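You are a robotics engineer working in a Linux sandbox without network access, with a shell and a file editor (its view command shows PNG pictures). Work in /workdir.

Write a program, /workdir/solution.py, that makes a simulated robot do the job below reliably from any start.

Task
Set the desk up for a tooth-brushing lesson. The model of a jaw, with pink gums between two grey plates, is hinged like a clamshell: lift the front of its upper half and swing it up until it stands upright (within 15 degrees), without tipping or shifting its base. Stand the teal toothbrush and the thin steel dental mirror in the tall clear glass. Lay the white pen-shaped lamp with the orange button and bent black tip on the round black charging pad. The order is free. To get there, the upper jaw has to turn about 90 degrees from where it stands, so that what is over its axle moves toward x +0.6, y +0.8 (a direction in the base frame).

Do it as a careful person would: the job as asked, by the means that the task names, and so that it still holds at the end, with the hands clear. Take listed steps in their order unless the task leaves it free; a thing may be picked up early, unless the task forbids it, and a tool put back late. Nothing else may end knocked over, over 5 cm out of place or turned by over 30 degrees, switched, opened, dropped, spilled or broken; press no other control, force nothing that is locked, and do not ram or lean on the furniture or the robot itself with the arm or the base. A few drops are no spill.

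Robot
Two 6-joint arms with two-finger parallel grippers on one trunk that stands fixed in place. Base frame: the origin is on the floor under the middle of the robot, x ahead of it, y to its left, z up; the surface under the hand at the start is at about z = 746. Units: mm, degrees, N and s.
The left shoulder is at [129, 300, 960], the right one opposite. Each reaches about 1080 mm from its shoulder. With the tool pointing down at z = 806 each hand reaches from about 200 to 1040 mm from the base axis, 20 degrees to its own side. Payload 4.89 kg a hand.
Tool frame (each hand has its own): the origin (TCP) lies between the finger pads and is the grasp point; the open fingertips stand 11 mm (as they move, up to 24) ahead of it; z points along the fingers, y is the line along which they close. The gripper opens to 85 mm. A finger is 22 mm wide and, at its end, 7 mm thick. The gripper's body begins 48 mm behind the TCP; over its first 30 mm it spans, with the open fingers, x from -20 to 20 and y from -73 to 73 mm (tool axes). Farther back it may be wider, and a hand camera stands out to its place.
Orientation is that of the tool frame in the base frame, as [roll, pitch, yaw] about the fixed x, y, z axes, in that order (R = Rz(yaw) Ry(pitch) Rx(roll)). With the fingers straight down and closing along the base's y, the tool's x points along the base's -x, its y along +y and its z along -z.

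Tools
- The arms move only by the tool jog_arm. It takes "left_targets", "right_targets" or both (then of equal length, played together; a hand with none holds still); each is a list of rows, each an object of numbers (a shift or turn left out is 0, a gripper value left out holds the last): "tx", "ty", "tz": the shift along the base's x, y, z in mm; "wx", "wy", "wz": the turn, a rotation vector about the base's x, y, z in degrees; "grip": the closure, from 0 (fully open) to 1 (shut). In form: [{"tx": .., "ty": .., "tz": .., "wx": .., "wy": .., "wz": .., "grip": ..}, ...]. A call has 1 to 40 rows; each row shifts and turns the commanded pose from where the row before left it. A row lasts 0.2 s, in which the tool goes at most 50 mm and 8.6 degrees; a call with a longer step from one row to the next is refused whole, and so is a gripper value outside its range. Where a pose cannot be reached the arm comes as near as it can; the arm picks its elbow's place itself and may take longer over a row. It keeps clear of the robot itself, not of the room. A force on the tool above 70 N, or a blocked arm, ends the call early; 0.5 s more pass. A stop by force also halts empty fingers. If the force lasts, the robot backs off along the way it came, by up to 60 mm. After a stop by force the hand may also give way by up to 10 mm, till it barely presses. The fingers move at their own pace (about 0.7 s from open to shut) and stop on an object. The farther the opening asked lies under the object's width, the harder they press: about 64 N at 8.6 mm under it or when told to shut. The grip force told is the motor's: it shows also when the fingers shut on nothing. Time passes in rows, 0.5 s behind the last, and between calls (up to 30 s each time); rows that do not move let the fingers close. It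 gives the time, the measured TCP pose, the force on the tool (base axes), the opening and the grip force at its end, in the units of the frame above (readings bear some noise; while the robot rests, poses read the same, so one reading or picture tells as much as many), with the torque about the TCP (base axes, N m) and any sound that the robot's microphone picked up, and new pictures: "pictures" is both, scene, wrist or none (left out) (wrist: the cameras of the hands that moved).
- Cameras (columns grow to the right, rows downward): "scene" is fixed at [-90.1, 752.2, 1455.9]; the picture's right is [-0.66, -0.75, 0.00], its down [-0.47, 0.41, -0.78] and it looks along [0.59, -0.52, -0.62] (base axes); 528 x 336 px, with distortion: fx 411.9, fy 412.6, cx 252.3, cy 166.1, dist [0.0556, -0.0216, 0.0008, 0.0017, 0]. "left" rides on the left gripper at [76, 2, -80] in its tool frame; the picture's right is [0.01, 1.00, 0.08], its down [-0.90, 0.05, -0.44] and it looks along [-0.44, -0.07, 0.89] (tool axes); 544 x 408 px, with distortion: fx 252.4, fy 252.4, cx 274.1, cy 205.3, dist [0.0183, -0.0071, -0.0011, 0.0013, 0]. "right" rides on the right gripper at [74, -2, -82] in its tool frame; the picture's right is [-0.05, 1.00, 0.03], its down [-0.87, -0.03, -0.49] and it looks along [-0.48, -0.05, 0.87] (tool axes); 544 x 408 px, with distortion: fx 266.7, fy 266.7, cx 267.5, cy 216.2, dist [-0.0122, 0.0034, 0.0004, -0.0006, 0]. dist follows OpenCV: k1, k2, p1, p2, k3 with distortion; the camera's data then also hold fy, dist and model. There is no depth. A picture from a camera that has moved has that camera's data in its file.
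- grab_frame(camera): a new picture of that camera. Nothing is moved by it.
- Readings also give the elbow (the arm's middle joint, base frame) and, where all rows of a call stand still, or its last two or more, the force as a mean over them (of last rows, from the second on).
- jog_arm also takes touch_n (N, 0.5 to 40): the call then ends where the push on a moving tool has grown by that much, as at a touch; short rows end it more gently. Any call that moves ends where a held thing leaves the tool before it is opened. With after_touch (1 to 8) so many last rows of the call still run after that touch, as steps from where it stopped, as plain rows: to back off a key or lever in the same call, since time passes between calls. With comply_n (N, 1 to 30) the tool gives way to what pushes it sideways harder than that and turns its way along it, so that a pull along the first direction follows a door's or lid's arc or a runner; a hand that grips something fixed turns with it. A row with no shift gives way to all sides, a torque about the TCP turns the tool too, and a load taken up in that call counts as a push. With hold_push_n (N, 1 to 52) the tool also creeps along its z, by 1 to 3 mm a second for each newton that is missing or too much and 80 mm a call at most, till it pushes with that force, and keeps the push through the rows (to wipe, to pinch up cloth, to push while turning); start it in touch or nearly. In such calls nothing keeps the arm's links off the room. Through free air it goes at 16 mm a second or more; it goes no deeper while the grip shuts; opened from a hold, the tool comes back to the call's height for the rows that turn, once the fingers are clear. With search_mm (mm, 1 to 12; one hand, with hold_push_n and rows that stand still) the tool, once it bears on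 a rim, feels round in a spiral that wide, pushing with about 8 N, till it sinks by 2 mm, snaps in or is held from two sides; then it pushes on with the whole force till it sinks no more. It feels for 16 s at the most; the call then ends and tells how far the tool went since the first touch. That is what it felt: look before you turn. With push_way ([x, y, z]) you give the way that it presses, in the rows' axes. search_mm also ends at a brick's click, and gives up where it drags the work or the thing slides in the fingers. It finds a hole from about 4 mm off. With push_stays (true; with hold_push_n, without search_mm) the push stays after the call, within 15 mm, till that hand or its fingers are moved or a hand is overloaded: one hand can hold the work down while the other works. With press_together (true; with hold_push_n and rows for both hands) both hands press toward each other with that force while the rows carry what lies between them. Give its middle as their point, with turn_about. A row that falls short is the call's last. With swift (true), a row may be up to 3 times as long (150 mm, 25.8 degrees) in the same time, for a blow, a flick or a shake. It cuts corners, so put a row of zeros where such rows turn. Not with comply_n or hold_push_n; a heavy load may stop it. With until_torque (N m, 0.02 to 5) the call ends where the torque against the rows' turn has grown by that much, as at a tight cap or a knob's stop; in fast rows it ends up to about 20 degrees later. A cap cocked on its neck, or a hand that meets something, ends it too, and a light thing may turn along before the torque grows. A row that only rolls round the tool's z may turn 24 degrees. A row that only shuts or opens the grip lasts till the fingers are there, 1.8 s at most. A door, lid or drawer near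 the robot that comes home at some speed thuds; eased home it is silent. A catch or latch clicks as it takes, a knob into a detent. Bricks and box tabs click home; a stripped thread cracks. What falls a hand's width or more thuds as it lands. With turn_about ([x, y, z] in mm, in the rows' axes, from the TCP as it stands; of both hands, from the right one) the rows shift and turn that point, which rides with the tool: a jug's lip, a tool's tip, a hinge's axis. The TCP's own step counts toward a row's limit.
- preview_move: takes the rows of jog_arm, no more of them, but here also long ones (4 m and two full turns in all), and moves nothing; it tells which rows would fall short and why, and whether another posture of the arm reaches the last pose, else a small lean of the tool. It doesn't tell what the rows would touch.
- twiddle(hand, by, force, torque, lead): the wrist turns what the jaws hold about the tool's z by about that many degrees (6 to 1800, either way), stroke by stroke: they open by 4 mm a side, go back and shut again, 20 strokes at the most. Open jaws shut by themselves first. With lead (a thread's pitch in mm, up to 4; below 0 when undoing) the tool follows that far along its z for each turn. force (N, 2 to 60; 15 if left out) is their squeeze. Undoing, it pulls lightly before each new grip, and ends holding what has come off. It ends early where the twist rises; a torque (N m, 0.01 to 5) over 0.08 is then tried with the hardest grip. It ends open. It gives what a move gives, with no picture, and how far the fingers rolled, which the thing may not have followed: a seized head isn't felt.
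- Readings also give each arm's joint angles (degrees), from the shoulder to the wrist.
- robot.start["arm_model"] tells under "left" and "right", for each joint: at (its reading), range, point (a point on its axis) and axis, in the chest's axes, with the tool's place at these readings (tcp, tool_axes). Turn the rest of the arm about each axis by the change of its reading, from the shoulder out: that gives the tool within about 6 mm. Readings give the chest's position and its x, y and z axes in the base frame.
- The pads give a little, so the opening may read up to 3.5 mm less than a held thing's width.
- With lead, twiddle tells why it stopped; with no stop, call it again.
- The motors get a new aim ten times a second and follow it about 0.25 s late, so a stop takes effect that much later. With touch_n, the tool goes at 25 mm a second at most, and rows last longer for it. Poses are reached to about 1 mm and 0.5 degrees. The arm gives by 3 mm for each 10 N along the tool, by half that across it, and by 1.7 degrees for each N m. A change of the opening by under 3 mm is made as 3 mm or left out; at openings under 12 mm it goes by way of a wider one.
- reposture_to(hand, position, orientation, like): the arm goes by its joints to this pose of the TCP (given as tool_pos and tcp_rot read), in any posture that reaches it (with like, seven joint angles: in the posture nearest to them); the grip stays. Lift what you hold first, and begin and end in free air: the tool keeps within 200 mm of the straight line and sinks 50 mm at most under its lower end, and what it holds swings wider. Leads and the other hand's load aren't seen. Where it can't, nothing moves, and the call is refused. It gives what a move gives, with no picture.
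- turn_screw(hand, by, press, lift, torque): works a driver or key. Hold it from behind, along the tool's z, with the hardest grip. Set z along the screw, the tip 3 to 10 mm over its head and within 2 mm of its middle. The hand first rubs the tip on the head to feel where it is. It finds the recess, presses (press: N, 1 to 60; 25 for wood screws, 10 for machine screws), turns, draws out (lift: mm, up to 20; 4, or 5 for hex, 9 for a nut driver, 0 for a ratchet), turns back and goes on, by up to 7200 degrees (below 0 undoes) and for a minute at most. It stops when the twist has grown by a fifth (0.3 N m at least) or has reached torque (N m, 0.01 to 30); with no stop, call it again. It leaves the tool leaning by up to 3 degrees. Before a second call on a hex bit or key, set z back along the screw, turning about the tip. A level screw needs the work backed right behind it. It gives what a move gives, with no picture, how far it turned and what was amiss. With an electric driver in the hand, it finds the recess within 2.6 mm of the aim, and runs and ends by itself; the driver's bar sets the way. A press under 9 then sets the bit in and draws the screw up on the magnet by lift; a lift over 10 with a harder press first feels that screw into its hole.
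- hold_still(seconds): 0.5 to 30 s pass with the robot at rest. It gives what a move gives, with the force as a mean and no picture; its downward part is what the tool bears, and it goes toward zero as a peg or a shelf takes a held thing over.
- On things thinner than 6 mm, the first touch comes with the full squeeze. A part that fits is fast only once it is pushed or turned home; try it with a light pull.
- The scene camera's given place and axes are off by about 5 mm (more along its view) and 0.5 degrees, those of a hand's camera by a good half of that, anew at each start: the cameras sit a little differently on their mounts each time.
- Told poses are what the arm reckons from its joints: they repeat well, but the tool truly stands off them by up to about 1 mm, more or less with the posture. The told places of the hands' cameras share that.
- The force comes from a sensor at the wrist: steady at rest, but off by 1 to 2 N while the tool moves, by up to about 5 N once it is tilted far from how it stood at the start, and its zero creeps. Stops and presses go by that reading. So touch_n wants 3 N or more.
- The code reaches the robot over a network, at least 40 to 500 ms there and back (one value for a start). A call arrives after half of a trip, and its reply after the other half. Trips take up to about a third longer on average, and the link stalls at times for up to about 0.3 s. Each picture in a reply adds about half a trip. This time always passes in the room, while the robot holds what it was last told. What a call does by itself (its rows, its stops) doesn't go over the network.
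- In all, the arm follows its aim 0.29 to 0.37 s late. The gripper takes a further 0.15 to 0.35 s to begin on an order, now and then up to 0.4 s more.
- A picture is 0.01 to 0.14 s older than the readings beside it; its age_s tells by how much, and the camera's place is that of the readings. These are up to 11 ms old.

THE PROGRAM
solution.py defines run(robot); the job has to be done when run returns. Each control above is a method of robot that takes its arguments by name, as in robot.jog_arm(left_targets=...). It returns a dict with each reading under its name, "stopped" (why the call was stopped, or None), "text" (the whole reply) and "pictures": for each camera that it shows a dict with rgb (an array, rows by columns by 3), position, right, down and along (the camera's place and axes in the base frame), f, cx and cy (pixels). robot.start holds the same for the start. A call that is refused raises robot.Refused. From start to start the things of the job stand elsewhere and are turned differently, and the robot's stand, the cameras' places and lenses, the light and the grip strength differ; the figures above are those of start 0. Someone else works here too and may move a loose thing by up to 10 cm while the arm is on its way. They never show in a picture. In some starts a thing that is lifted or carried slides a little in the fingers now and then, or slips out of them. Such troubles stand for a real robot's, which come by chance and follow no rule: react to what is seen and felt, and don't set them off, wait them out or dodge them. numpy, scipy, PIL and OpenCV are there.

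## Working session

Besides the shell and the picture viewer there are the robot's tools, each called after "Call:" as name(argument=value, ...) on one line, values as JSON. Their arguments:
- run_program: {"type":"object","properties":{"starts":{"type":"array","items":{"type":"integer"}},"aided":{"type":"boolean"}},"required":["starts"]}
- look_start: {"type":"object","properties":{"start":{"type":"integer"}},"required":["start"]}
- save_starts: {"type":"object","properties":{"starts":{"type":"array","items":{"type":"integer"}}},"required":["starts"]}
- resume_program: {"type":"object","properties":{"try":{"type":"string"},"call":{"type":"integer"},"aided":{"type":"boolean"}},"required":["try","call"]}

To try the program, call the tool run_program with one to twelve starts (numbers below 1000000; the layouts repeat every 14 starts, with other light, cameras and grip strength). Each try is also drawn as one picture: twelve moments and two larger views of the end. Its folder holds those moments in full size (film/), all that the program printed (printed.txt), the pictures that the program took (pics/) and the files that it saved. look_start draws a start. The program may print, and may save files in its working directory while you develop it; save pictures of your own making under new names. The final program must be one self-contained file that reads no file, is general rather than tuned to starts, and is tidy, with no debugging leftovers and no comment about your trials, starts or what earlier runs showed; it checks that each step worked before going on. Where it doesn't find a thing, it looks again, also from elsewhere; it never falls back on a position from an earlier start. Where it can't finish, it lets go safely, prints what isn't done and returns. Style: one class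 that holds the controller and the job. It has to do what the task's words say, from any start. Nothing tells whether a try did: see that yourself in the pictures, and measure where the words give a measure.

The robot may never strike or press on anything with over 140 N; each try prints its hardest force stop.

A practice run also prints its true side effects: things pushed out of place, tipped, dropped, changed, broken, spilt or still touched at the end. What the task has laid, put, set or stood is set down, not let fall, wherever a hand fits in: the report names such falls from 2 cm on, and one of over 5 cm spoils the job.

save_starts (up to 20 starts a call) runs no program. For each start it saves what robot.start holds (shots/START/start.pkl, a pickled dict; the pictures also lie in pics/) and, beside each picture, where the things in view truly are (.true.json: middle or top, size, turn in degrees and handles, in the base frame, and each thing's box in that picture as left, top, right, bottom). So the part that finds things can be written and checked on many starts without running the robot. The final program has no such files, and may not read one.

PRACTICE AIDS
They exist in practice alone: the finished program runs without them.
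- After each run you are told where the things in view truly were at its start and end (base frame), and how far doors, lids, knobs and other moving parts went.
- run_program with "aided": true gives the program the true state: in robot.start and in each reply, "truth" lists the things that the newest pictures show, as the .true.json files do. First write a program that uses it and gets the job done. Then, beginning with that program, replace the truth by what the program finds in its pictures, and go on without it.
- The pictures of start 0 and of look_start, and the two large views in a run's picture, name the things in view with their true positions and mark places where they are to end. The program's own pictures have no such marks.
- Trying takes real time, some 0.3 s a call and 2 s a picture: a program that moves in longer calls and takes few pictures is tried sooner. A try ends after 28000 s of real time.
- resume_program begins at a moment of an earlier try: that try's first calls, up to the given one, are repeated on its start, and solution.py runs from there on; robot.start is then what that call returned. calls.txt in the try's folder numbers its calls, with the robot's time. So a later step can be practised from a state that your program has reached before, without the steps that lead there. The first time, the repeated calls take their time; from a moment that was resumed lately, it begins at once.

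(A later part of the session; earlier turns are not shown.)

Call:
run_program(starts=[68,69,70,71,72,73,74,75,76,77,78,79])

```text
start 68: the program ran to its end; ended at 428 s after 232 calls; force stops 0; side effects: none; picture: runs/022_start68/film.png
truly, at the start (base frame, mm): upper jaw middle [413.0, 182.0, 805.0], turned to -0.0 degrees (shut 0.0, open 95.0); toothbrush middle [412.0, 294.0, 765.0], turned -155.0 degrees; tall glass middle [641.0, 47.0, 827.0], turned -51.0 degrees; mouth mirror middle [410.0, 525.0, 765.0], turned 86.0 degrees; curing light middle [480.0, 37.0, 768.0], turned 164.0 degrees; charging pad top [483.0, -151.0, 769.0], turned -87.0 degrees; mixing time dial middle [662.0, 343.0, 827.0], turned to -50.0 degrees (shut -50.0, open 50.0); sterilising start button middle [705.0, 455.0, 865.0], slid to -0.0 (shut 0.0, open 2.0); cement capsule middle [539.0, 360.0, 764.0], turned -169.0 degrees; cement capsule middle [538.0, 392.0, 764.0], turned -169.0 degrees; curing light button middle [480.0, 33.0, 781.0], slid to -0.0 (shut 0.0, open 2.0); cement capsule middle [511.0, 273.0, 764.0], turned -141.0 degrees; cement capsule middle [581.0, 322.0, 764.0], turned -175.0 degrees; mixer start button middle [670.0, 248.0, 822.0], slid to -0.0 (shut 0.0, open 2.0); capsule mixer hood middle [754.0, 302.0, 871.0], turned to -0.0 degrees (shut 0.0, open 85.0); charging pad middle [483.0, -151.0, 763.0], turned -87.0 degrees
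truly, at the end (base frame, mm): upper jaw middle [461.0, 203.0, 853.0], turned to 87.3 degrees (shut 0.0, open 95.0); toothbrush middle [653.0, 43.0, 856.0], turned -16.0 degrees; tall glass middle [641.0, 47.0, 827.0], turned -51.0 degrees; mouth mirror middle [628.0, 56.0, 841.0], turned 155.0 degrees; curing light middle [473.0, -165.0, 780.0], turned -106.0 degrees; charging pad top [483.0, -151.0, 769.0], turned -87.0 degrees; bath lid middle [497.0, -420.0, 953.0], turned -87.0 degrees; instrument tray middle [394.0, 533.0, 764.0], turned -173.0 degrees; cement capsule middle [538.0, 392.0, 764.0], turned -169.0 degrees; cement capsule middle [539.0, 360.0, 764.0], turned -169.0 degrees; cement capsule middle [511.0, 273.0, 764.0], turned -141.0 degrees; ultrasonic bath middle [497.0, -420.0, 847.0], turned -87.0 degrees; jaw model middle [423.0, 187.0, 782.0], turned -68.0 degrees; mixing time dial middle [662.0, 343.0, 827.0], turned to -50.0 degrees (shut -50.0, open 50.0); cement capsule middle [581.0, 322.0, 764.0], turned -175.0 degrees
truly, parts that move: upper jaw turns from 0 (shut) to 95 (open) degrees: -0 at the start, -0 to 87.3 on the way, 87.3 at the end; mixing time dial turns from -50 (shut) to 50 (open) degrees: -50 at the start, -50 to -50 on the way, -50 at the end; sterilising start button slides from 0 (shut) to 2 (open) mm: -0 at the start, -0 to -0 on the way, -0 at the end; curing light button slides from 0 (shut) to 2 (open) mm: -0 at the start, -0 to -0 on the way, -0 at the end; mixer start button slides from 0 (shut) to 2 (open) mm: -0 at the start, -0 to -0 on the way, -0 at the end; capsule mixer hood turns from 0 (shut) to 85 (open) degrees: -0 at the start, -0 to -0 on the way, -0 at the end; sterilising box drawer slides from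 0 (shut) to 125 (open) mm: 0 at the start, 0 to 0 on the way, 0 at the end; ultrasonic bath timer knob turns from 0 (shut) to 270 (open) degrees: 0 at the start, 0 to 0 on the way, 0 at the end
Setback: the lamp is no longer where it was

start 69: the program ran to its end; ended at 992 s after 531 calls; force stops 0; side effects: none; picture: runs/022_start69/film.png
truly, at the start (base frame, mm): upper jaw middle [480.0, 180.0, 805.0], turned to -0.0 degrees (shut 0.0, open 95.0); toothbrush middle [426.0, 339.0, 764.0], turned -166.0 degrees; tall glass middle [566.0, 34.0, 827.0], turned -111.0 degrees; mouth mirror middle [509.0, 529.0, 764.0], turned -110.0 degrees; curing light middle [424.0, -34.0, 768.0], turned -12.0 degrees; charging pad top [500.0, -171.0, 768.0], turned -94.0 degrees; curing light button middle [423.0, -30.0, 781.0], slid to -0.0 (shut 0.0, open 2.0); microwave time dial middle [604.0, 795.0, 1073.0], turned to 0.0 degrees (shut 0.0, open 330.0); microwave start button middle [611.0, 773.0, 966.0], slid to -0.0 (shut 0.0, open 2.0); sterilising start button middle [793.0, 404.0, 865.0], slid to -0.0 (shut 0.0, open 2.0); charging pad middle [500.0, -171.0, 763.0], turned -94.0 degrees; jaw model middle [487.0, 175.0, 782.0], turned -122.0 degrees; mixing time dial middle [737.0, 298.0, 827.0], turned to -50.0 degrees (shut -50.0, open 50.0); microwave stop button middle [615.0, 817.0, 966.0], slid to -0.0 (shut 0.0, open 2.0); cement capsule middle [619.0, 362.0, 764.0], turned -176.0 degrees; instrument tray middle [491.0, 536.0, 764.0], turned 167.0 degrees
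truly, at the end (base frame, mm): upper jaw middle [521.0, 155.0, 853.0], turned to 82.9 degrees (shut 0.0, open 95.0); toothbrush middle [574.0, 27.0, 856.0], turned 67.0 degrees; tall glass middle [566.0, 34.0, 827.0], turned -111.0 degrees; mouth mirror middle [562.0, 42.0, 841.0], turned -32.0 degrees; curing light middle [517.0, -175.0, 779.0], turned -11.0 degrees; charging pad top [500.0, -171.0, 768.0], turned -94.0 degrees; bath lid middle [482.0, -440.0, 952.0], turned -94.0 degrees; microwave time dial middle [604.0, 795.0, 1073.0], turned to 0.0 degrees (shut 0.0, open 330.0); ultrasonic bath middle [482.0, -440.0, 847.0], turned -94.0 degrees; microwave start button middle [611.0, 773.0, 966.0], slid to -0.0 (shut 0.0, open 2.0); instrument tray middle [492.0, 536.0, 764.0], turned 167.0 degrees; curing light button middle [516.0, -171.0, 792.0], slid to -0.0 (shut 0.0, open 2.0); ultrasonic bath timer knob middle [383.0, -467.0, 789.0], turned to 0.0 degrees (shut 0.0, open 270.0); microwave stop button middle [615.0, 817.0, 966.0], slid to -0.0 (shut 0.0, open 2.0); charging pad middle [500.0, -171.0, 763.0], turned -94.0 degrees; cement capsule middle [619.0, 362.0, 764.0], turned -176.0 degrees
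truly, parts that move: upper jaw turns from 0 (shut) to 95 (open) degrees: -0 at the start, -0 to 82.9 on the way, 82.9 at the end; curing light button slides from 0 (shut) to 2 (open) mm: -0 at the start, -0 to -0 on the way, -0 at the end; microwave time dial turns from 0 (shut) to 330 (open) degrees: 0 at the start, 0 to 0 on the way, 0 at the end; microwave start button slides from 0 (shut) to 2 (open) mm: -0 at the start, -0 to -0 on the way, -0 at the end; sterilising start button slides from 0 (shut) to 2 (open) mm: -0 at the start, -0 to -0 on the way, -0 at the end; mixing time dial turns from -50 (shut) to 50 (open) degrees: -50 at the start, -50 to -50 on the way, -50 at the end; microwave stop button slides from 0 (shut) to 2 (open) mm: -0 at the start, -0 to -0 on the way, -0 at the end; mixer start button slides from 0 (shut) to 2 (open) mm: -0 at the start, -0 to -0 on the way, -0 at the end
Setback: stopped in row 9 (left hand): the held thing left the tool; the commanded pose is now the measured one
Setback: the mirror is not to be seen
Setback: the mirror is not to be seen
Setback: the mirror is not to be seen
Setback: the mirror is not to be seen
Setback: the toothbrush did not come to stand on the bottom of the glass

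start 70: the program ran to its end; ended at 537 s after 259 calls; force stops 0; side effects: none; picture: runs/022_start70/film.png
truly, at the start (base frame, mm): upper jaw middle [460.0, 198.0, 793.0], turned to -0.0 degrees (shut 0.0, open 95.0); toothbrush middle [406.0, 385.0, 753.0], turned 156.0 degrees; tall glass middle [639.0, 174.0, 816.0], turned 39.0 degrees; mouth mirror middle [433.0, 570.0, 753.0], turned 96.0 degrees; curing light middle [611.0, 65.0, 757.0], turned -3.0 degrees; charging pad top [539.0, -119.0, 757.0], turned -84.0 degrees; microwave time dial middle [477.0, 851.0, 1062.0], turned to 0.0 degrees (shut 0.0, open 330.0); microwave start button middle [488.0, 830.0, 955.0], slid to -0.0 (shut 0.0, open 2.0); microwave stop button middle [484.0, 873.0, 955.0], slid to -0.0 (shut 0.0, open 2.0); sterilising start button middle [730.0, 497.0, 853.0], slid to -0.0 (shut 0.0, open 2.0); curing light button middle [610.0, 69.0, 769.0], slid to -0.0 (shut 0.0, open 2.0); jaw model middle [466.0, 205.0, 771.0], turned -37.0 degrees; charging pad middle [539.0, -119.0, 751.0], turned -84.0 degrees; cement capsule middle [585.0, 471.0, 753.0], turned 147.0 degrees; instrument sterilising box middle [771.0, 596.0, 798.0], turned -84.0 degrees; mixing time dial middle [693.0, 383.0, 815.0], turned to -50.0 degrees (shut -50.0, open 50.0)
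truly, at the end (base frame, mm): upper jaw middle [492.0, 240.0, 842.0], turned to 88.4 degrees (shut 0.0, open 95.0); toothbrush middle [634.0, 166.0, 845.0], turned 65.0 degrees; tall glass middle [639.0, 174.0, 816.0], turned 39.0 degrees; mouth mirror middle [629.0, 176.0, 830.0], turned -178.0 degrees; curing light middle [544.0, -135.0, 768.0], turned -62.0 degrees; charging pad top [539.0, -119.0, 757.0], turned -84.0 degrees; bath lid middle [568.0, -388.0, 941.0], turned -84.0 degrees; ultrasonic bath middle [568.0, -388.0, 836.0], turned -84.0 degrees; jaw model middle [467.0, 207.0, 771.0], turned -37.0 degrees; ultrasonic bath timer knob middle [475.0, -431.0, 778.0], turned to 0.0 degrees (shut 0.0, open 270.0); curing light button middle [547.0, -132.0, 781.0], slid to -0.0 (shut 0.0, open 2.0); cement capsule middle [569.0, 297.0, 753.0], turned -168.0 degrees; cement capsule middle [524.0, 394.0, 753.0], turned 159.0 degrees; mixer start button middle [706.0, 289.0, 810.0], slid to -0.0 (shut 0.0, open 2.0); mixing time dial middle [693.0, 383.0, 815.0], turned to -50.0 degrees (shut -50.0, open 50.0); charging pad middle [539.0, -119.0, 751.0], turned -84.0 degrees
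truly, parts that move: upper jaw turns from 0 (shut) to 95 (open) degrees: -0 at the start, -0 to 88.4 on the way, 88.4 at the end; microwave time dial turns from 0 (shut) to 330 (open) degrees: 0 at the start, 0 to 0 on the way, 0 at the end; microwave start button slides from 0 (shut) to 2 (open) mm: -0 at the start, -0 to -0 on the way, -0 at the end; microwave stop button slides from 0 (shut) to 2 (open) mm: -0 at the start, -0 to -0 on the way, -0 at the end; sterilising start button slides from 0 (shut) to 2 (open) mm: -0 at the start, -0 to -0 on the way, -0 at the end; curing light button slides from 0 (shut) to 2 (open) mm: -0 at the start, -0 to -0 on the way, -0 at the end; mixing time dial turns from -50 (shut) to 50 (open) degrees: -50 at the start, -50 to -50 on the way, -50 at the end; sterilising box drawer slides from 0 (shut) to 125 (open) mm: 0 at the start, 0 to 0 on the way, 0 at the end
Setback: the mirror is no longer where it was
Setback: there is no room or reach for the hand
Setback: there is no room or reach for the hand

start 71: the program ran to its end; ended at 482 s after 230 calls; force stops 0; side effects: none; picture: runs/022_start71/film.png
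truly, at the start (base frame, mm): upper jaw middle [487.0, 156.0, 792.0], turned to -0.0 degrees (shut 0.0, open 95.0); toothbrush middle [470.0, 285.0, 752.0], turned 159.0 degrees; tall glass middle [568.0, 25.0, 815.0], turned 164.0 degrees; mouth mirror middle [520.0, 515.0, 752.0], turned 84.0 degrees; curing light middle [483.0, 0.0, 755.0], turned -103.0 degrees; charging pad top [508.0, -194.0, 756.0], turned -94.0 degrees; curing light button middle [487.0, 0.0, 768.0], slid to -0.0 (shut 0.0, open 2.0)
truly, at the end (base frame, mm): upper jaw middle [537.0, 151.0, 841.0], turned to 89.0 degrees (shut 0.0, open 95.0); toothbrush middle [572.0, 17.0, 844.0], turned 92.0 degrees; tall glass middle [568.0, 25.0, 815.0], turned 164.0 degrees; mouth mirror middle [555.0, 33.0, 828.0], turned 178.0 degrees; curing light middle [509.0, -173.0, 767.0], turned 92.0 degrees; charging pad top [508.0, -194.0, 756.0], turned -94.0 degrees; bath lid middle [491.0, -464.0, 940.0], turned -94.0 degrees; ultrasonic bath middle [491.0, -464.0, 834.0], turned -94.0 degrees; curing light button middle [505.0, -174.0, 780.0], slid to -0.0 (shut 0.0, open 2.0); charging pad middle [508.0, -194.0, 750.0], turned -94.0 degrees; jaw model middle [495.0, 154.0, 769.0], turned -94.0 degrees; cement capsule middle [572.0, 302.0, 751.0], turned 170.0 degrees; ultrasonic bath timer knob middle [392.0, -491.0, 776.0], turned to 0.0 degrees (shut 0.0, open 270.0); cement capsule middle [625.0, 339.0, 751.0], turned -176.0 degrees
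truly, parts that move: upper jaw turns from 0 (shut) to 95 (open) degrees: -0 at the start, -0 to 89 on the way, 89 at the end; curing light button slides from 0 (shut) to 2 (open) mm: -0 at the start, -0 to -0 on the way, -0 at the end; microwave start button slides from 0 (shut) to 2 (open) mm: -0 at the start, -0 to -0 on the way, -0 at the end; sterilising start button slides from 0 (shut) to 2 (open) mm: -0 at the start, -0 to -0 on the way, -0 at the end; mixing time dial turns from -50 (shut) to 50 (open) degrees: -50 at the start, -50 to -50 on the way, -50 at the end; sterilising box drawer slides from 0 (shut) to 125 (open) mm: 0 at the start, 0 to 0 on the way, 0 at the end; mixer start button slides from 0 (shut) to 2 (open) mm: -0 at the start, -0 to -0 on the way, -0 at the end; capsule mixer hood turns from 0 (shut) to 85 (open) degrees: -0 at the start, -0 to -0 on the way, -0 at the end
Setback: stopped in row 16 (left hand): the held thing left the tool; the commanded pose is now the measured one

start 72: the program ran to its end; ended at 407 s after 224 calls; force stops 0; side effects: none; picture: runs/022_start72/film.png
truly, at the start (base frame, mm): upper jaw middle [458.0, 146.0, 801.0], turned to -0.0 degrees (shut 0.0, open 95.0); toothbrush middle [385.0, 199.0, 761.0], turned 91.0 degrees; tall glass middle [381.0, 35.0, 823.0], turned 36.0 degrees; mouth mirror middle [479.0, 505.0, 761.0], turned 77.0 degrees; curing light middle [556.0, 56.0, 764.0], turned -7.0 degrees; charging pad top [478.0, -196.0, 765.0], turned -94.0 degrees; cement capsule middle [595.0, 337.0, 760.0], turned -176.0 degrees; cement capsule middle [541.0, 259.0, 760.0], turned -177.0 degrees; instrument tray middle [468.0, 495.0, 760.0], turned 176.0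 degrees; sterilising start button middle [769.0, 380.0, 861.0], slid to -0.0 (shut 0.0, open 2.0); mixing time dial middle [713.0, 274.0, 823.0], turned to -50.0 degrees (shut -50.0, open 50.0); cement capsule middle [615.0, 289.0, 760.0], turned -126.0 degrees; cement capsule middle [607.0, 197.0, 760.0], turned 149.0 degrees; jaw model middle [466.0, 145.0, 778.0], turned -94.0 degrees; mixer start button middle [711.0, 179.0, 818.0], slid to -0.0 (shut 0.0, open 2.0); capsule mixer hood middle [799.0, 222.0, 867.0], turned to -0.0 degrees (shut 0.0, open 85.0)
truly, at the end (base frame, mm): upper jaw middle [510.0, 143.0, 850.0], turned to 86.9 degrees (shut 0.0, open 95.0); toothbrush middle [379.0, 30.0, 852.0], turned -99.0 degrees; tall glass middle [381.0, 35.0, 823.0], turned 36.0 degrees; mouth mirror middle [374.0, 41.0, 837.0], turned 173.0 degrees; curing light middle [487.0, -179.0, 776.0], turned 69.0 degrees; charging pad top [478.0, -196.0, 765.0], turned -94.0 degrees; bath lid middle [461.0, -466.0, 949.0], turned -94.0 degrees; ultrasonic bath middle [461.0, -466.0, 843.0], turned -94.0 degrees; curing light button middle [483.0, -178.0, 789.0], slid to -0.0 (shut 0.0, open 2.0); charging pad middle [478.0, -196.0, 759.0], turned -94.0 degrees; ultrasonic bath timer knob middle [363.0, -493.0, 785.0], turned to 0.0 degrees (shut 0.0, open 270.0)
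truly, parts that move: upper jaw turns from 0 (shut) to 95 (open) degrees: -0 at the start, -0 to 86.9 on the way, 86.9 at the end; sterilising start button slides from 0 (shut) to 2 (open) mm: -0 at the start, -0 to -0 on the way, -0 at the end; mixing time dial turns from -50 (shut) to 50 (open) degrees: -50 at the start, -50 to -50 on the way, -50 at the end; mixer start button slides from 0 (shut) to 2 (open) mm: -0 at the start, -0 to -0 on the way, -0 at the end; capsule mixer hood turns from 0 (shut) to 85 (open) degrees: -0 at the start, -0 to -0 on the way, -0 at the end; sterilising box drawer slides from 0 (shut) to 125 (open) mm: 0 at the start, 0 to 0 on the way, 0 at the end; curing light button slides from 0 (shut) to 2 (open) mm: -0 at the start, -0 to -0 on the way, -0 at the end; ultrasonic bath timer knob turns from 0 (shut) to 270 (open) degrees: 0 at the start, 0 to 0 on the way, 0 at the end
Setback: the mirror is no longer where it was

start 73: the program ran to its end; ended at 484 s after 215 calls; force stops 0; side effects: none; picture: runs/022_start73/film.png
truly, at the start (base frame, mm): upper jaw middle [483.0, 150.0, 793.0], turned to -0.0 degrees (shut 0.0, open 95.0); toothbrush middle [492.0, 310.0, 752.0], turned 136.0 degrees; tall glass middle [510.0, 44.0, 815.0], turned -129.0 degrees; mouth mirror middle [508.0, 515.0, 752.0], turned -102.0 degrees; curing light middle [383.0, -26.0, 756.0], turned -85.0 degrees; charging pad top [513.0, -185.0, 756.0], turned -94.0 degrees; curing light button middle [387.0, -24.0, 769.0], slid to -0.0 (shut 0.0, open 2.0); charging pad middle [513.0, -185.0, 751.0], turned -94.0 degrees; jaw model middle [491.0, 151.0, 770.0], turned -83.0 degrees
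truly, at the end (base frame, mm): upper jaw middle [530.0, 156.0, 841.0], turned to 84.7 degrees (shut 0.0, open 95.0); toothbrush middle [518.0, 34.0, 843.0], turned -29.0 degrees; tall glass middle [510.0, 44.0, 815.0], turned -129.0 degrees; mouth mirror middle [521.0, 45.0, 828.0], turned -42.0 degrees; curing light middle [510.0, -201.0, 767.0], turned -85.0 degrees; charging pad top [513.0, -185.0, 756.0], turned -94.0 degrees; bath lid middle [498.0, -455.0, 940.0], turned -94.0 degrees; ultrasonic bath middle [498.0, -455.0, 835.0], turned -94.0 degrees; curing light button middle [514.0, -199.0, 780.0], slid to -0.0 (shut 0.0, open 2.0); instrument tray middle [504.0, 529.0, 752.0], turned 170.0 degrees; ultrasonic bath timer knob middle [400.0, -482.0, 777.0], turned to 0.0 degrees (shut 0.0, open 270.0); charging pad middle [513.0, -185.0, 751.0], turned -94.0 degrees
truly, parts that move: upper jaw turns from 0 (shut) to 95 (open) degrees: -0 at the start, -0 to 84.8 on the way, 84.7 at the end; curing light button slides from 0 (shut) to 2 (open) mm: -0 at the start, -0 to -0 on the way, -0 at the end; sterilising start button slides from 0 (shut) to 2 (open) mm: -0 at the start, -0 to -0 on the way, -0 at the end; mixing time dial turns from -50 (shut) to 50 (open) degrees: -50 at the start, -50 to -50 on the way, -50 at the end; sterilising box drawer slides from 0 (shut) to 125 (open) mm: 0 at the start, 0 to 0 on the way, 0 at the end; mixer start button slides from 0 (shut) to 2 (open) mm: -0 at the start, -0 to -0 on the way, -0 at the end; capsule mixer hood turns from 0 (shut) to 85 (open) degrees: -0 at the start, -0 to -0 on the way, -0 at the end; ultrasonic bath timer knob turns from 0 (shut) to 270 (open) degrees: 0 at the start, 0 to 0 on the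 way, 0 at the end

start 74: the program ran to its end; ended at 1335 s after 681 calls; force stops 0; side effects: none; picture: runs/022_start74/film.png
truly, at the start (base frame, mm): upper jaw middle [842.0, -436.0, 802.0], turned to -0.0 degrees (shut 0.0, open 95.0); toothbrush middle [933.0, -336.0, 762.0], turned -3.0 degrees; tall glass middle [899.0, -681.0, 824.0], turned -41.0 degrees; mouth mirror middle [1096.0, -252.0, 762.0], turned 38.0 degrees; curing light middle [714.0, -581.0, 765.0], turned -29.0 degrees; charging pad top [602.0, -699.0, 766.0], turned -140.0 degrees; bath lid middle [397.0, -875.0, 950.0], turned -140.0 degrees
truly, at the end (base frame, mm): upper jaw middle [846.0, -490.0, 850.0], turned to 86.7 degrees (shut 0.0, open 95.0); toothbrush middle [898.0, -675.0, 853.0], turned -91.0 degrees; tall glass middle [899.0, -681.0, 824.0], turned -41.0 degrees; mouth mirror middle [985.0, -279.0, 766.0], turned 71.0 degrees; curing light middle [590.0, -711.0, 777.0], turned -119.0 degrees; charging pad top [602.0, -699.0, 766.0], turned -140.0 degrees; bath lid middle [397.0, -875.0, 950.0], turned -140.0 degrees; ultrasonic bath middle [397.0, -875.0, 844.0], turned -140.0 degrees; curing light button middle [594.0, -712.0, 789.0], slid to -0.0 (shut 0.0, open 2.0); ultrasonic bath timer knob middle [309.0, -823.0, 786.0], turned to 0.0 degrees (shut 0.0, open 270.0); charging pad middle [602.0, -699.0, 760.0], turned -140.0 degrees; ultrasonic bath power button middle [266.0, -867.0, 780.0], slid to -0.0 (shut 0.0, open 2.0)
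truly, parts that move: upper jaw turns from 0 (shut) to 95 (open) degrees: -0 at the start, -0 to 86.7 on the way, 86.7 at the end; curing light button slides from 0 (shut) to 2 (open) mm: -0 at the start, -0 to -0 on the way, -0 at the end; wax heat dial turns from 0 (shut) to 120 (open) degrees: 0 at the start, 0 to 0 on the way, 0 at the end; mixer start button slides from 0 (shut) to 2 (open) mm: -0 at the start, -0 to -0 on the way, -0 at the end; mixing time dial turns from -50 (shut) to 50 (open) degrees: -50 at the start, -50 to -50 on the way, -50 at the end; capsule mixer hood turns from 0 (shut) to 85 (open) degrees: -0 at the start, -0 to -0 on the way, -0 at the end; sterilising start button slides from 0 (shut) to 2 (open) mm: -0 at the start, -0 to -0 on the way, -0 at the end; sterilising box drawer slides from 0 (shut) to 125 (open) mm: 0 at the start, 0 to 0 on the way, 0 at the end
Setback: stopped in row 10 (right hand): the held thing left the tool; the commanded pose is now the measured one
Setback: the mirror is not to be seen
Setback: the mirror is not to be seen
Setback: the mirror is not to be seen
Setback: the mirror is not to be seen
Setback: the mirror is not to be seen
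Setback: the mirror is not to be seen
Setback: the mirror is not to be seen
Setback: the mirror is not to be seen
Setback: the mirror is no longer where it was
Not done: standing the mirror in the glass
Setback: stopped in row 5 (right hand): the held thing left the tool; the commanded pose is now the measured one

start 75: the program ran to its end; ended at 491 s after 267 calls; force stops 0; side effects: none; picture: runs/022_start75/film.png
truly, at the start (base frame, mm): upper jaw middle [485.0, 127.0, 793.0], turned to -0.0 degrees (shut 0.0, open 95.0); toothbrush middle [497.0, 320.0, 753.0], turned 0.0 degrees; tall glass middle [663.0, 136.0, 815.0], turned 176.0 degrees; mouth mirror middle [545.0, 456.0, 753.0], turned 98.0 degrees; curing light middle [482.0, 25.0, 756.0], turned 16.0 degrees; charging pad top [498.0, -212.0, 757.0], turned -96.0 degrees; curing light button middle [480.0, 28.0, 769.0], slid to -0.0 (shut 0.0, open 2.0); jaw model middle [492.0, 133.0, 770.0], turned -53.0 degrees
truly, at the end (base frame, mm): upper jaw middle [527.0, 159.0, 842.0], turned to 85.4 degrees (shut 0.0, open 95.0); toothbrush middle [675.0, 136.0, 844.0], turned 101.0 degrees; tall glass middle [663.0, 136.0, 815.0], turned 176.0 degrees; mouth mirror middle [651.0, 136.0, 829.0], turned 138.0 degrees; curing light middle [497.0, -228.0, 768.0], turned -74.0 degrees; charging pad top [498.0, -212.0, 757.0], turned -96.0 degrees; bath lid middle [472.0, -481.0, 941.0], turned -96.0 degrees; curing light button middle [501.0, -226.0, 781.0], slid to -0.0 (shut 0.0, open 2.0); ultrasonic bath middle [472.0, -481.0, 835.0], turned -96.0 degrees; jaw model middle [496.0, 135.0, 770.0], turned -52.0 degrees; cement capsule middle [575.0, 261.0, 752.0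], turned -117.0 degrees; charging pad middle [498.0, -212.0, 751.0], turned -96.0 degrees; cement capsule middle [587.0, 197.0, 752.0], turned 134.0 degrees; ultrasonic bath timer knob middle [373.0, -505.0, 777.0], turned to 0.0 degrees (shut 0.0, open 270.0); cement capsule middle [632.0, 317.0, 752.0], turned -178.0 degrees; cement capsule middle [644.0, 285.0, 752.0], turned -179.0 degrees
truly, parts that move: upper jaw turns from 0 (shut) to 95 (open) degrees: -0 at the start, -0 to 85.4 on the way, 85.4 at the end; curing light button slides from 0 (shut) to 2 (open) mm: -0 at the start, -0 to -0 on the way, -0 at the end; microwave start button slides from 0 (shut) to 2 (open) mm: -0 at the start, -0 to -0 on the way, -0 at the end; sterilising start button slides from 0 (shut) to 2 (open) mm: -0 at the start, -0 to -0 on the way, -0 at the end; microwave time dial turns from 0 (shut) to 330 (open) degrees: 0 at the start, 0 to 0 on the way, 0 at the end; mixing time dial turns from -50 (shut) to 50 (open) degrees: -50 at the start, -50 to -50 on the way, -50 at the end; sterilising box drawer slides from 0 (shut) to 125 (open) mm: 0 at the start, 0 to 0 on the way, 0 at the end; mixer start button slides from 0 (shut) to 2 (open) mm: -0 at the start, -0 to -0 on the way, -0 at the end
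Setback: the fingers missed the mirror
Setback: the fingers missed the mirror
Setback: the toothbrush is no longer where it was

start 76: the program ran to its end; ended at 404 s after 227 calls; force stops 0; side effects: none; picture: runs/022_start76/film.png
truly, at the start (base frame, mm): upper jaw middle [450.0, 233.0, 807.0], turned to -0.0 degrees (shut 0.0, open 95.0); toothbrush middle [345.0, 325.0, 767.0], turned 91.0 degrees; tall glass middle [561.0, 73.0, 829.0], turned -131.0 degrees; mouth mirror middle [425.0, 599.0, 767.0], turned 110.0 degrees; curing light middle [445.0, 138.0, 770.0], turned 8.0 degrees; charging pad top [512.0, -108.0, 771.0], turned -86.0 degrees; microwave time dial middle [468.0, 863.0, 1076.0], turned to 0.0 degrees (shut 0.0, open 330.0); instrument tray middle [397.0, 604.0, 766.0], turned -173.0 degrees; cement capsule middle [493.0, 439.0, 766.0], turned -151.0 degrees; cement capsule middle [549.0, 436.0, 766.0], turned -168.0 degrees; cement capsule middle [509.0, 365.0, 766.0], turned 169.0 degrees; sterilising start button middle [714.0, 504.0, 867.0], slid to -0.0 (shut 0.0, open 2.0); mixing time dial middle [675.0, 391.0, 829.0], turned to -50.0 degrees (shut -50.0, open 50.0); curing light button middle [443.0, 141.0, 783.0], slid to -0.0 (shut 0.0, open 2.0); charging pad middle [512.0, -108.0, 765.0], turned -86.0 degrees
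truly, at the end (base frame, mm): upper jaw middle [497.0, 236.0, 855.0], turned to 85.1 degrees (shut 0.0, open 95.0); toothbrush middle [567.0, 65.0, 858.0], turned 15.0 degrees; tall glass middle [561.0, 73.0, 829.0], turned -131.0 degrees; mouth mirror middle [557.0, 82.0, 843.0], turned 98.0 degrees; curing light middle [514.0, -124.0, 782.0], turned -67.0 degrees; charging pad top [512.0, -108.0, 771.0], turned -86.0 degrees; bath lid middle [535.0, -377.0, 955.0], turned -86.0 degrees; ultrasonic bath middle [535.0, -377.0, 849.0], turned -86.0 degrees; ultrasonic bath timer knob middle [441.0, -418.0, 791.0], turned to 0.0 degrees (shut 0.0, open 270.0); jaw model middle [458.0, 234.0, 784.0], turned -87.0 degrees; ultrasonic bath power button middle [452.0, -479.0, 785.0], slid to -0.0 (shut 0.0, open 2.0); cement capsule middle [509.0, 365.0, 766.0], turned 169.0 degrees; mixer start button middle [686.0, 297.0, 824.0], slid to -0.0 (shut 0.0, open 2.0); mixing time dial middle [675.0, 391.0, 829.0], turned to -50.0 degrees (shut -50.0, open 50.0); cement capsule middle [493.0, 439.0, 766.0], turned -151.0 degrees; cement capsule middle [616.0, 322.0, 766.0], turned -141.0 degrees
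truly, parts that move: upper jaw turns from 0 (shut) to 95 (open) degrees: -0 at the start, -0 to 85.1 on the way, 85.1 at the end; microwave time dial turns from 0 (shut) to 330 (open) degrees: 0 at the start, 0 to 0 on the way, 0 at the end; sterilising start button slides from 0 (shut) to 2 (open) mm: -0 at the start, -0 to -0 on the way, -0 at the end; mixing time dial turns from -50 (shut) to 50 (open) degrees: -50 at the start, -50 to -50 on the way, -50 at the end; curing light button slides from 0 (shut) to 2 (open) mm: -0 at the start, -0 to -0 on the way, -0 at the end; sterilising box drawer slides from 0 (shut) to 125 (open) mm: 0 at the start, 0 to 0 on the way, 0 at the end; mixer start button slides from 0 (shut) to 2 (open) mm: -0 at the start, -0 to -0 on the way, -0 at the end; capsule mixer hood turns from 0 (shut) to 85 (open) degrees: -0 at the start, -0 to -0 on the way, -0 at the end
Setback: the toothbrush is no longer where it was

start 77: the program ran to its end; ended at 389 s after 213 calls; force stops 0; side effects: none; picture: runs/022_start77/film.png
truly, at the start (base frame, mm): upper jaw middle [470.0, 183.0, 791.0], turned to -0.0 degrees (shut 0.0, open 95.0); toothbrush middle [383.0, 275.0, 750.0], turned -94.0 degrees; tall glass middle [660.0, 13.0, 813.0], turned -130.0 degrees; mouth mirror middle [485.0, 574.0, 750.0], turned 85.0 degrees; curing light middle [577.0, 86.0, 754.0], turned -87.0 degrees; charging pad top [493.0, -156.0, 754.0], turned -92.0 degrees; microwave time dial middle [568.0, 813.0, 1059.0], turned to 0.0 degrees (shut 0.0, open 330.0); microwave start button middle [576.0, 791.0, 952.0], slid to -0.0 (shut 0.0, open 2.0); sterilising start button middle [768.0, 428.0, 851.0], slid to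 -0.0 (shut 0.0, open 2.0); curing light button middle [581.0, 87.0, 767.0], slid to -0.0 (shut 0.0, open 2.0); charging pad middle [493.0, -156.0, 749.0], turned -92.0 degrees; cement capsule middle [583.0, 420.0, 750.0], turned 156.0 degrees; microwave stop button middle [578.0, 835.0, 952.0], slid to -0.0 (shut 0.0, open 2.0); mixing time dial middle [715.0, 320.0, 813.0], turned to -50.0 degrees (shut -50.0, open 50.0); instrument tray middle [467.0, 564.0, 750.0], turned -178.0 degrees; jaw model middle [478.0, 180.0, 768.0], turned -109.0 degrees
truly, at the end (base frame, mm): upper jaw middle [522.0, 165.0, 839.0], turned to 84.6 degrees (shut 0.0, open 95.0); toothbrush middle [662.0, 6.0, 842.0], turned -30.0 degrees; tall glass middle [660.0, 13.0, 813.0], turned -130.0 degrees; mouth mirror middle [653.0, 27.0, 827.0], turned 97.0 degrees; curing light middle [499.0, -135.0, 765.0], turned 78.0 degrees; charging pad top [493.0, -156.0, 754.0], turned -92.0 degrees; bath lid middle [483.0, -426.0, 938.0], turned -92.0 degrees; jaw model middle [485.0, 177.0, 768.0], turned -109.0 degrees; cement capsule middle [562.0, 318.0, 750.0], turned -144.0 degrees; cement capsule middle [581.0, 267.0, 750.0], turned -140.0 degrees; mixing time dial middle [715.0, 320.0, 813.0], turned to -50.0 degrees (shut -50.0, open 50.0); ultrasonic bath middle [483.0, -426.0, 833.0], turned -92.0 degrees; mixer start button middle [715.0, 225.0, 807.0], slid to -0.0 (shut 0.0, open 2.0)
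truly, parts that move: upper jaw turns from 0 (shut) to 95 (open) degrees: -0 at the start, -0 to 84.6 on the way, 84.6 at the end; microwave time dial turns from 0 (shut) to 330 (open) degrees: 0 at the start, 0 to 0 on the way, 0 at the end; microwave start button slides from 0 (shut) to 2 (open) mm: -0 at the start, -0 to -0 on the way, -0 at the end; sterilising start button slides from 0 (shut) to 2 (open) mm: -0 at the start, -0 to -0 on the way, -0 at the end; curing light button slides from 0 (shut) to 2 (open) mm: -0 at the start, -0 to -0 on the way, -0 at the end; microwave stop button slides from 0 (shut) to 2 (open) mm: -0 at the start, -0 to -0 on the way, -0 at the end; mixing time dial turns from -50 (shut) to 50 (open) degrees: -50 at the start, -50 to -50 on the way, -50 at the end; sterilising box drawer slides from 0 (shut) to 125 (open) mm: 0 at the start, 0 to 0 on the way, 0 at the end

start 78: the program ran to its end; ended at 464 s after 240 calls; force stops 0; side effects: none; picture: runs/022_start78/film.png
truly, at the start (base frame, mm): upper jaw middle [448.0, 232.0, 795.0], turned to -0.0 degrees (shut 0.0, open 95.0); toothbrush middle [424.0, 427.0, 755.0], turned 178.0 degrees; tall glass middle [491.0, 133.0, 817.0], turned 87.0 degrees; mouth mirror middle [441.0, 600.0, 755.0], turned 107.0 degrees; curing light middle [427.0, 26.0, 758.0], turned -161.0 degrees; charging pad top [523.0, -93.0, 759.0], turned -85.0 degrees; microwave time dial middle [473.0, 878.0, 1064.0], turned to 0.0 degrees (shut 0.0, open 330.0); sterilising start button middle [721.0, 521.0, 855.0], slid to -0.0 (shut 0.0, open 2.0); curing light button middle [429.0, 22.0, 771.0], slid to -0.0 (shut 0.0, open 2.0); instrument sterilising box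 middle [763.0, 620.0, 800.0], turned -85.0 degrees; mixing time dial middle [682.0, 407.0, 817.0], turned to -50.0 degrees (shut -50.0, open 50.0); charging pad middle [523.0, -93.0, 753.0], turned -85.0 degrees; sterilising box drawer middle [711.0, 616.0, 772.0], slid to 0.0 (shut 0.0, open 125.0); cement capsule middle [556.0, 452.0, 754.0], turned -167.0 degrees; instrument tray middle [414.0, 612.0, 754.0], turned -171.0 degrees; instrument sterilising box plug middle [918.0, 633.0, 947.0], turned -85.0 degrees
truly, at the end (base frame, mm): upper jaw middle [500.0, 252.0, 843.0], turned to 84.8 degrees (shut 0.0, open 95.0); toothbrush middle [500.0, 136.0, 846.0], turned 156.0 degrees; tall glass middle [491.0, 133.0, 817.0], turned 87.0 degrees; mouth mirror middle [481.0, 137.0, 831.0], turned -160.0 degrees; curing light middle [506.0, -102.0, 770.0], turned -132.0 degrees; charging pad top [523.0, -93.0, 759.0], turned -85.0 degrees; bath lid middle [548.0, -362.0, 943.0], turned -85.0 degrees; ultrasonic bath middle [548.0, -362.0, 837.0], turned -85.0 degrees; ultrasonic bath timer knob middle [455.0, -404.0, 779.0], turned to 0.0 degrees (shut 0.0, open 270.0); curing light button middle [510.0, -103.0, 782.0], slid to -0.0 (shut 0.0, open 2.0)
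truly, parts that move: upper jaw turns from 0 (shut) to 95 (open) degrees: -0 at the start, -0 to 84.8 on the way, 84.8 at the end; microwave time dial turns from 0 (shut) to 330 (open) degrees: 0 at the start, 0 to 0 on the way, 0 at the end; sterilising start button slides from 0 (shut) to 2 (open) mm: -0 at the start, -0 to -0 on the way, -0 at the end; curing light button slides from 0 (shut) to 2 (open) mm: -0 at the start, -0 to -0 on the way, -0 at the end; mixing time dial turns from -50 (shut) to 50 (open) degrees: -50 at the start, -50 to -50 on the way, -50 at the end; sterilising box drawer slides from 0 (shut) to 125 (open) mm: 0 at the start, 0 to 0 on the way, 0 at the end; microwave start button slides from 0 (shut) to 2 (open) mm: -0 at the start, -0 to -0 on the way, -0 at the end; mixer start button slides from 0 (shut) to 2 (open) mm: -0 at the start, -0 to -0 on the way, -0 at the end
Setback: the fingers missed the toothbrush

start 79: the program ran to its end; ended at 581 s after 278 calls; force stops 0; side effects: none; picture: runs/022_start79/film.png
truly, at the start (base frame, mm): upper jaw middle [463.0, 179.0, 794.0], turned to -0.0 degrees (shut 0.0, open 95.0); toothbrush middle [455.0, 357.0, 754.0], turned 119.0 degrees; tall glass middle [603.0, 32.0, 816.0], turned 166.0 degrees; mouth mirror middle [442.0, 557.0, 754.0], turned 61.0 degrees; curing light middle [413.0, 70.0, 757.0], turned -10.0 degrees; charging pad top [500.0, -151.0, 758.0], turned -89.0 degrees; cement capsule middle [534.0, 335.0, 753.0], turned 153.0 degrees; cement capsule middle [574.0, 389.0, 753.0], turned -171.0 degrees; cement capsule middle [574.0, 357.0, 753.0], turned -171.0 degrees; mixing time dial middle [696.0, 336.0, 816.0], turned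 to -50.0 degrees (shut -50.0, open 50.0); sterilising start button middle [744.0, 446.0, 854.0], slid to -0.0 (shut 0.0, open 2.0); instrument tray middle [427.0, 557.0, 753.0], turned 164.0 degrees; cement capsule middle [581.0, 273.0, 753.0], turned -122.0 degrees; microwave time dial middle [522.0, 821.0, 1063.0], turned to 0.0 degrees (shut 0.0, open 330.0); jaw model middle [470.0, 184.0, 771.0], turned -57.0 degrees; mixer start button middle [702.0, 241.0, 811.0], slid to -0.0 (shut 0.0, open 2.0)
truly, at the end (base frame, mm): upper jaw middle [506.0, 210.0, 842.0], turned to 84.8 degrees (shut 0.0, open 95.0); toothbrush middle [607.0, 26.0, 845.0], turned -123.0 degrees; tall glass middle [603.0, 32.0, 816.0], turned 166.0 degrees; mouth mirror middle [599.0, 41.0, 830.0], turned -61.0 degrees; curing light middle [506.0, -165.0, 769.0], turned -55.0 degrees; charging pad top [500.0, -151.0, 758.0], turned -89.0 degrees; bath lid middle [505.0, -421.0, 942.0], turned -89.0 degrees; jaw model middle [474.0, 189.0, 771.0], turned -57.0 degrees; cement capsule middle [534.0, 335.0, 753.0], turned 153.0 degrees; cement capsule middle [581.0, 273.0, 753.0], turned -122.0 degrees; mixing time dial middle [696.0, 336.0, 816.0], turned to -50.0 degrees (shut -50.0, open 50.0); cement capsule middle [574.0, 357.0, 753.0], turned -171.0 degrees; mixer start button middle [702.0, 241.0, 811.0], slid to -0.0 (shut 0.0, open 2.0); cement capsule middle [574.0, 389.0, 753.0], turned -171.0 degrees; ultrasonic bath middle [505.0, -421.0, 836.0], turned -89.0 degrees
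truly, parts that move: upper jaw turns from 0 (shut) to 95 (open) degrees: -0 at the start, -0 to 84.8 on the way, 84.8 at the end; mixing time dial turns from -50 (shut) to 50 (open) degrees: -50 at the start, -50 to -50 on the way, -50 at the end; sterilising start button slides from 0 (shut) to 2 (open) mm: -0 at the start, -0 to -0 on the way, -0 at the end; microwave time dial turns from 0 (shut) to 330 (open) degrees: 0 at the start, 0 to 0 on the way, 0 at the end; mixer start button slides from 0 (shut) to 2 (open) mm: -0 at the start, -0 to -0 on the way, -0 at the end; microwave start button slides from 0 (shut) to 2 (open) mm: -0 at the start, -0 to -0 on the way, -0 at the end; capsule mixer hood turns from 0 (shut) to 85 (open) degrees: -0 at the start, -0 to -0 on the way, -0 at the end; curing light button slides from 0 (shut) to 2 (open) mm: -0 at the start, -0 to -0 on the way, -0 at the end
Setback: the toothbrush did not come to stand on the bottom of the glass
Setback: the toothbrush did not come to stand on the bottom of the glass
Setback: the toothbrush did not come to stand on the bottom of the glass
```

View /workdir/runs/022_start74/film.png

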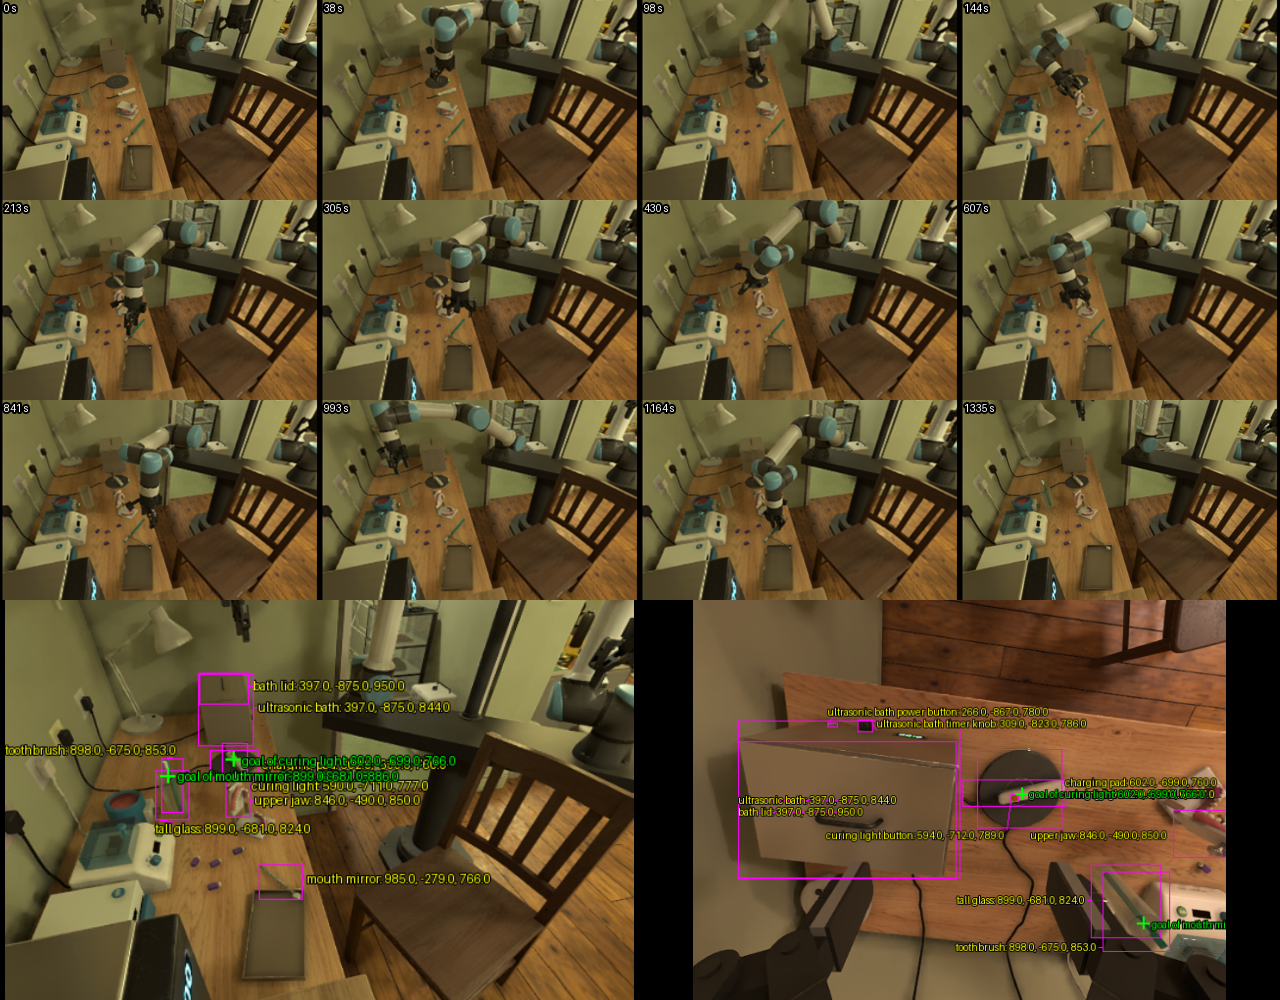

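```bash
cd /workdir && ls runs/022_start74/pics | head -20; ls runs/022_start74/pics | wc -l; sed -n 85,135p runs/022_start74/calls.txt | cut -c1-150
```

```text
000_left.json
000_left.png
000_right.json
000_right.png
000_scene.json
000_scene.png
001_left.json
001_left.png
002_right.json
002_right.png
003_scene.json
003_scene.png
007_left.json
007_left.png
011_left.json
011_left.png
015_left.json
015_left.png
018_right.json
018_right.png
390
85 178.9 s jog_arm
86 180.2 s jog_arm
87 182.6 s jog_arm
88 184.9 s jog_arm
89 186.5 s jog_arm
90 188.3 s jog_arm
91 189.9 s preview_move
92 192.3 s jog_arm
93 193.7 s jog_arm
94 195.8 s jog_arm
95 197.8 s jog_arm
96 198.0 s preview_move
97 200.9 s jog_arm
98 200.9 s grab_frame
99 201.1 s preview_move
100 202.6 s jog_arm
101 202.6 s grab_frame
102 205.2 s preview_move
103 212.6 s jog_arm
104 212.6 s grab_frame
105 212.9 s preview_move
106 215.5 s jog_arm
107 215.6 s grab_frame
108 218.2 s preview_move
109 226.8 s jog_arm
110 229.4 s jog_arm
111 229.6 s preview_move
112 238.2 s jog_arm
113 240.2 s jog_arm
114 240.3 s grab_frame
115 240.4 s preview_move
116 248.3 s jog_arm
117 248.3 s grab_frame
118 248.5 s preview_move
119 255.8 s jog_arm
120 255.8 s grab_frame
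121 256.0 s preview_move
122 259.8 s jog_arm
123 259.9 s grab_frame
124 260.1 s preview_move
125 264.9 s jog_arm
126 264.9 s grab_frame
127 265.1 s preview_move
128 272.2 s jog_arm
129 272.2 s grab_frame
130 275.7 s preview_move
131 279.1 s jog_arm
132 279.2 s preview_move
133 287.8 s jog_arm
134 289.3 s jog_arm
135 289.3 s grab_frame
```

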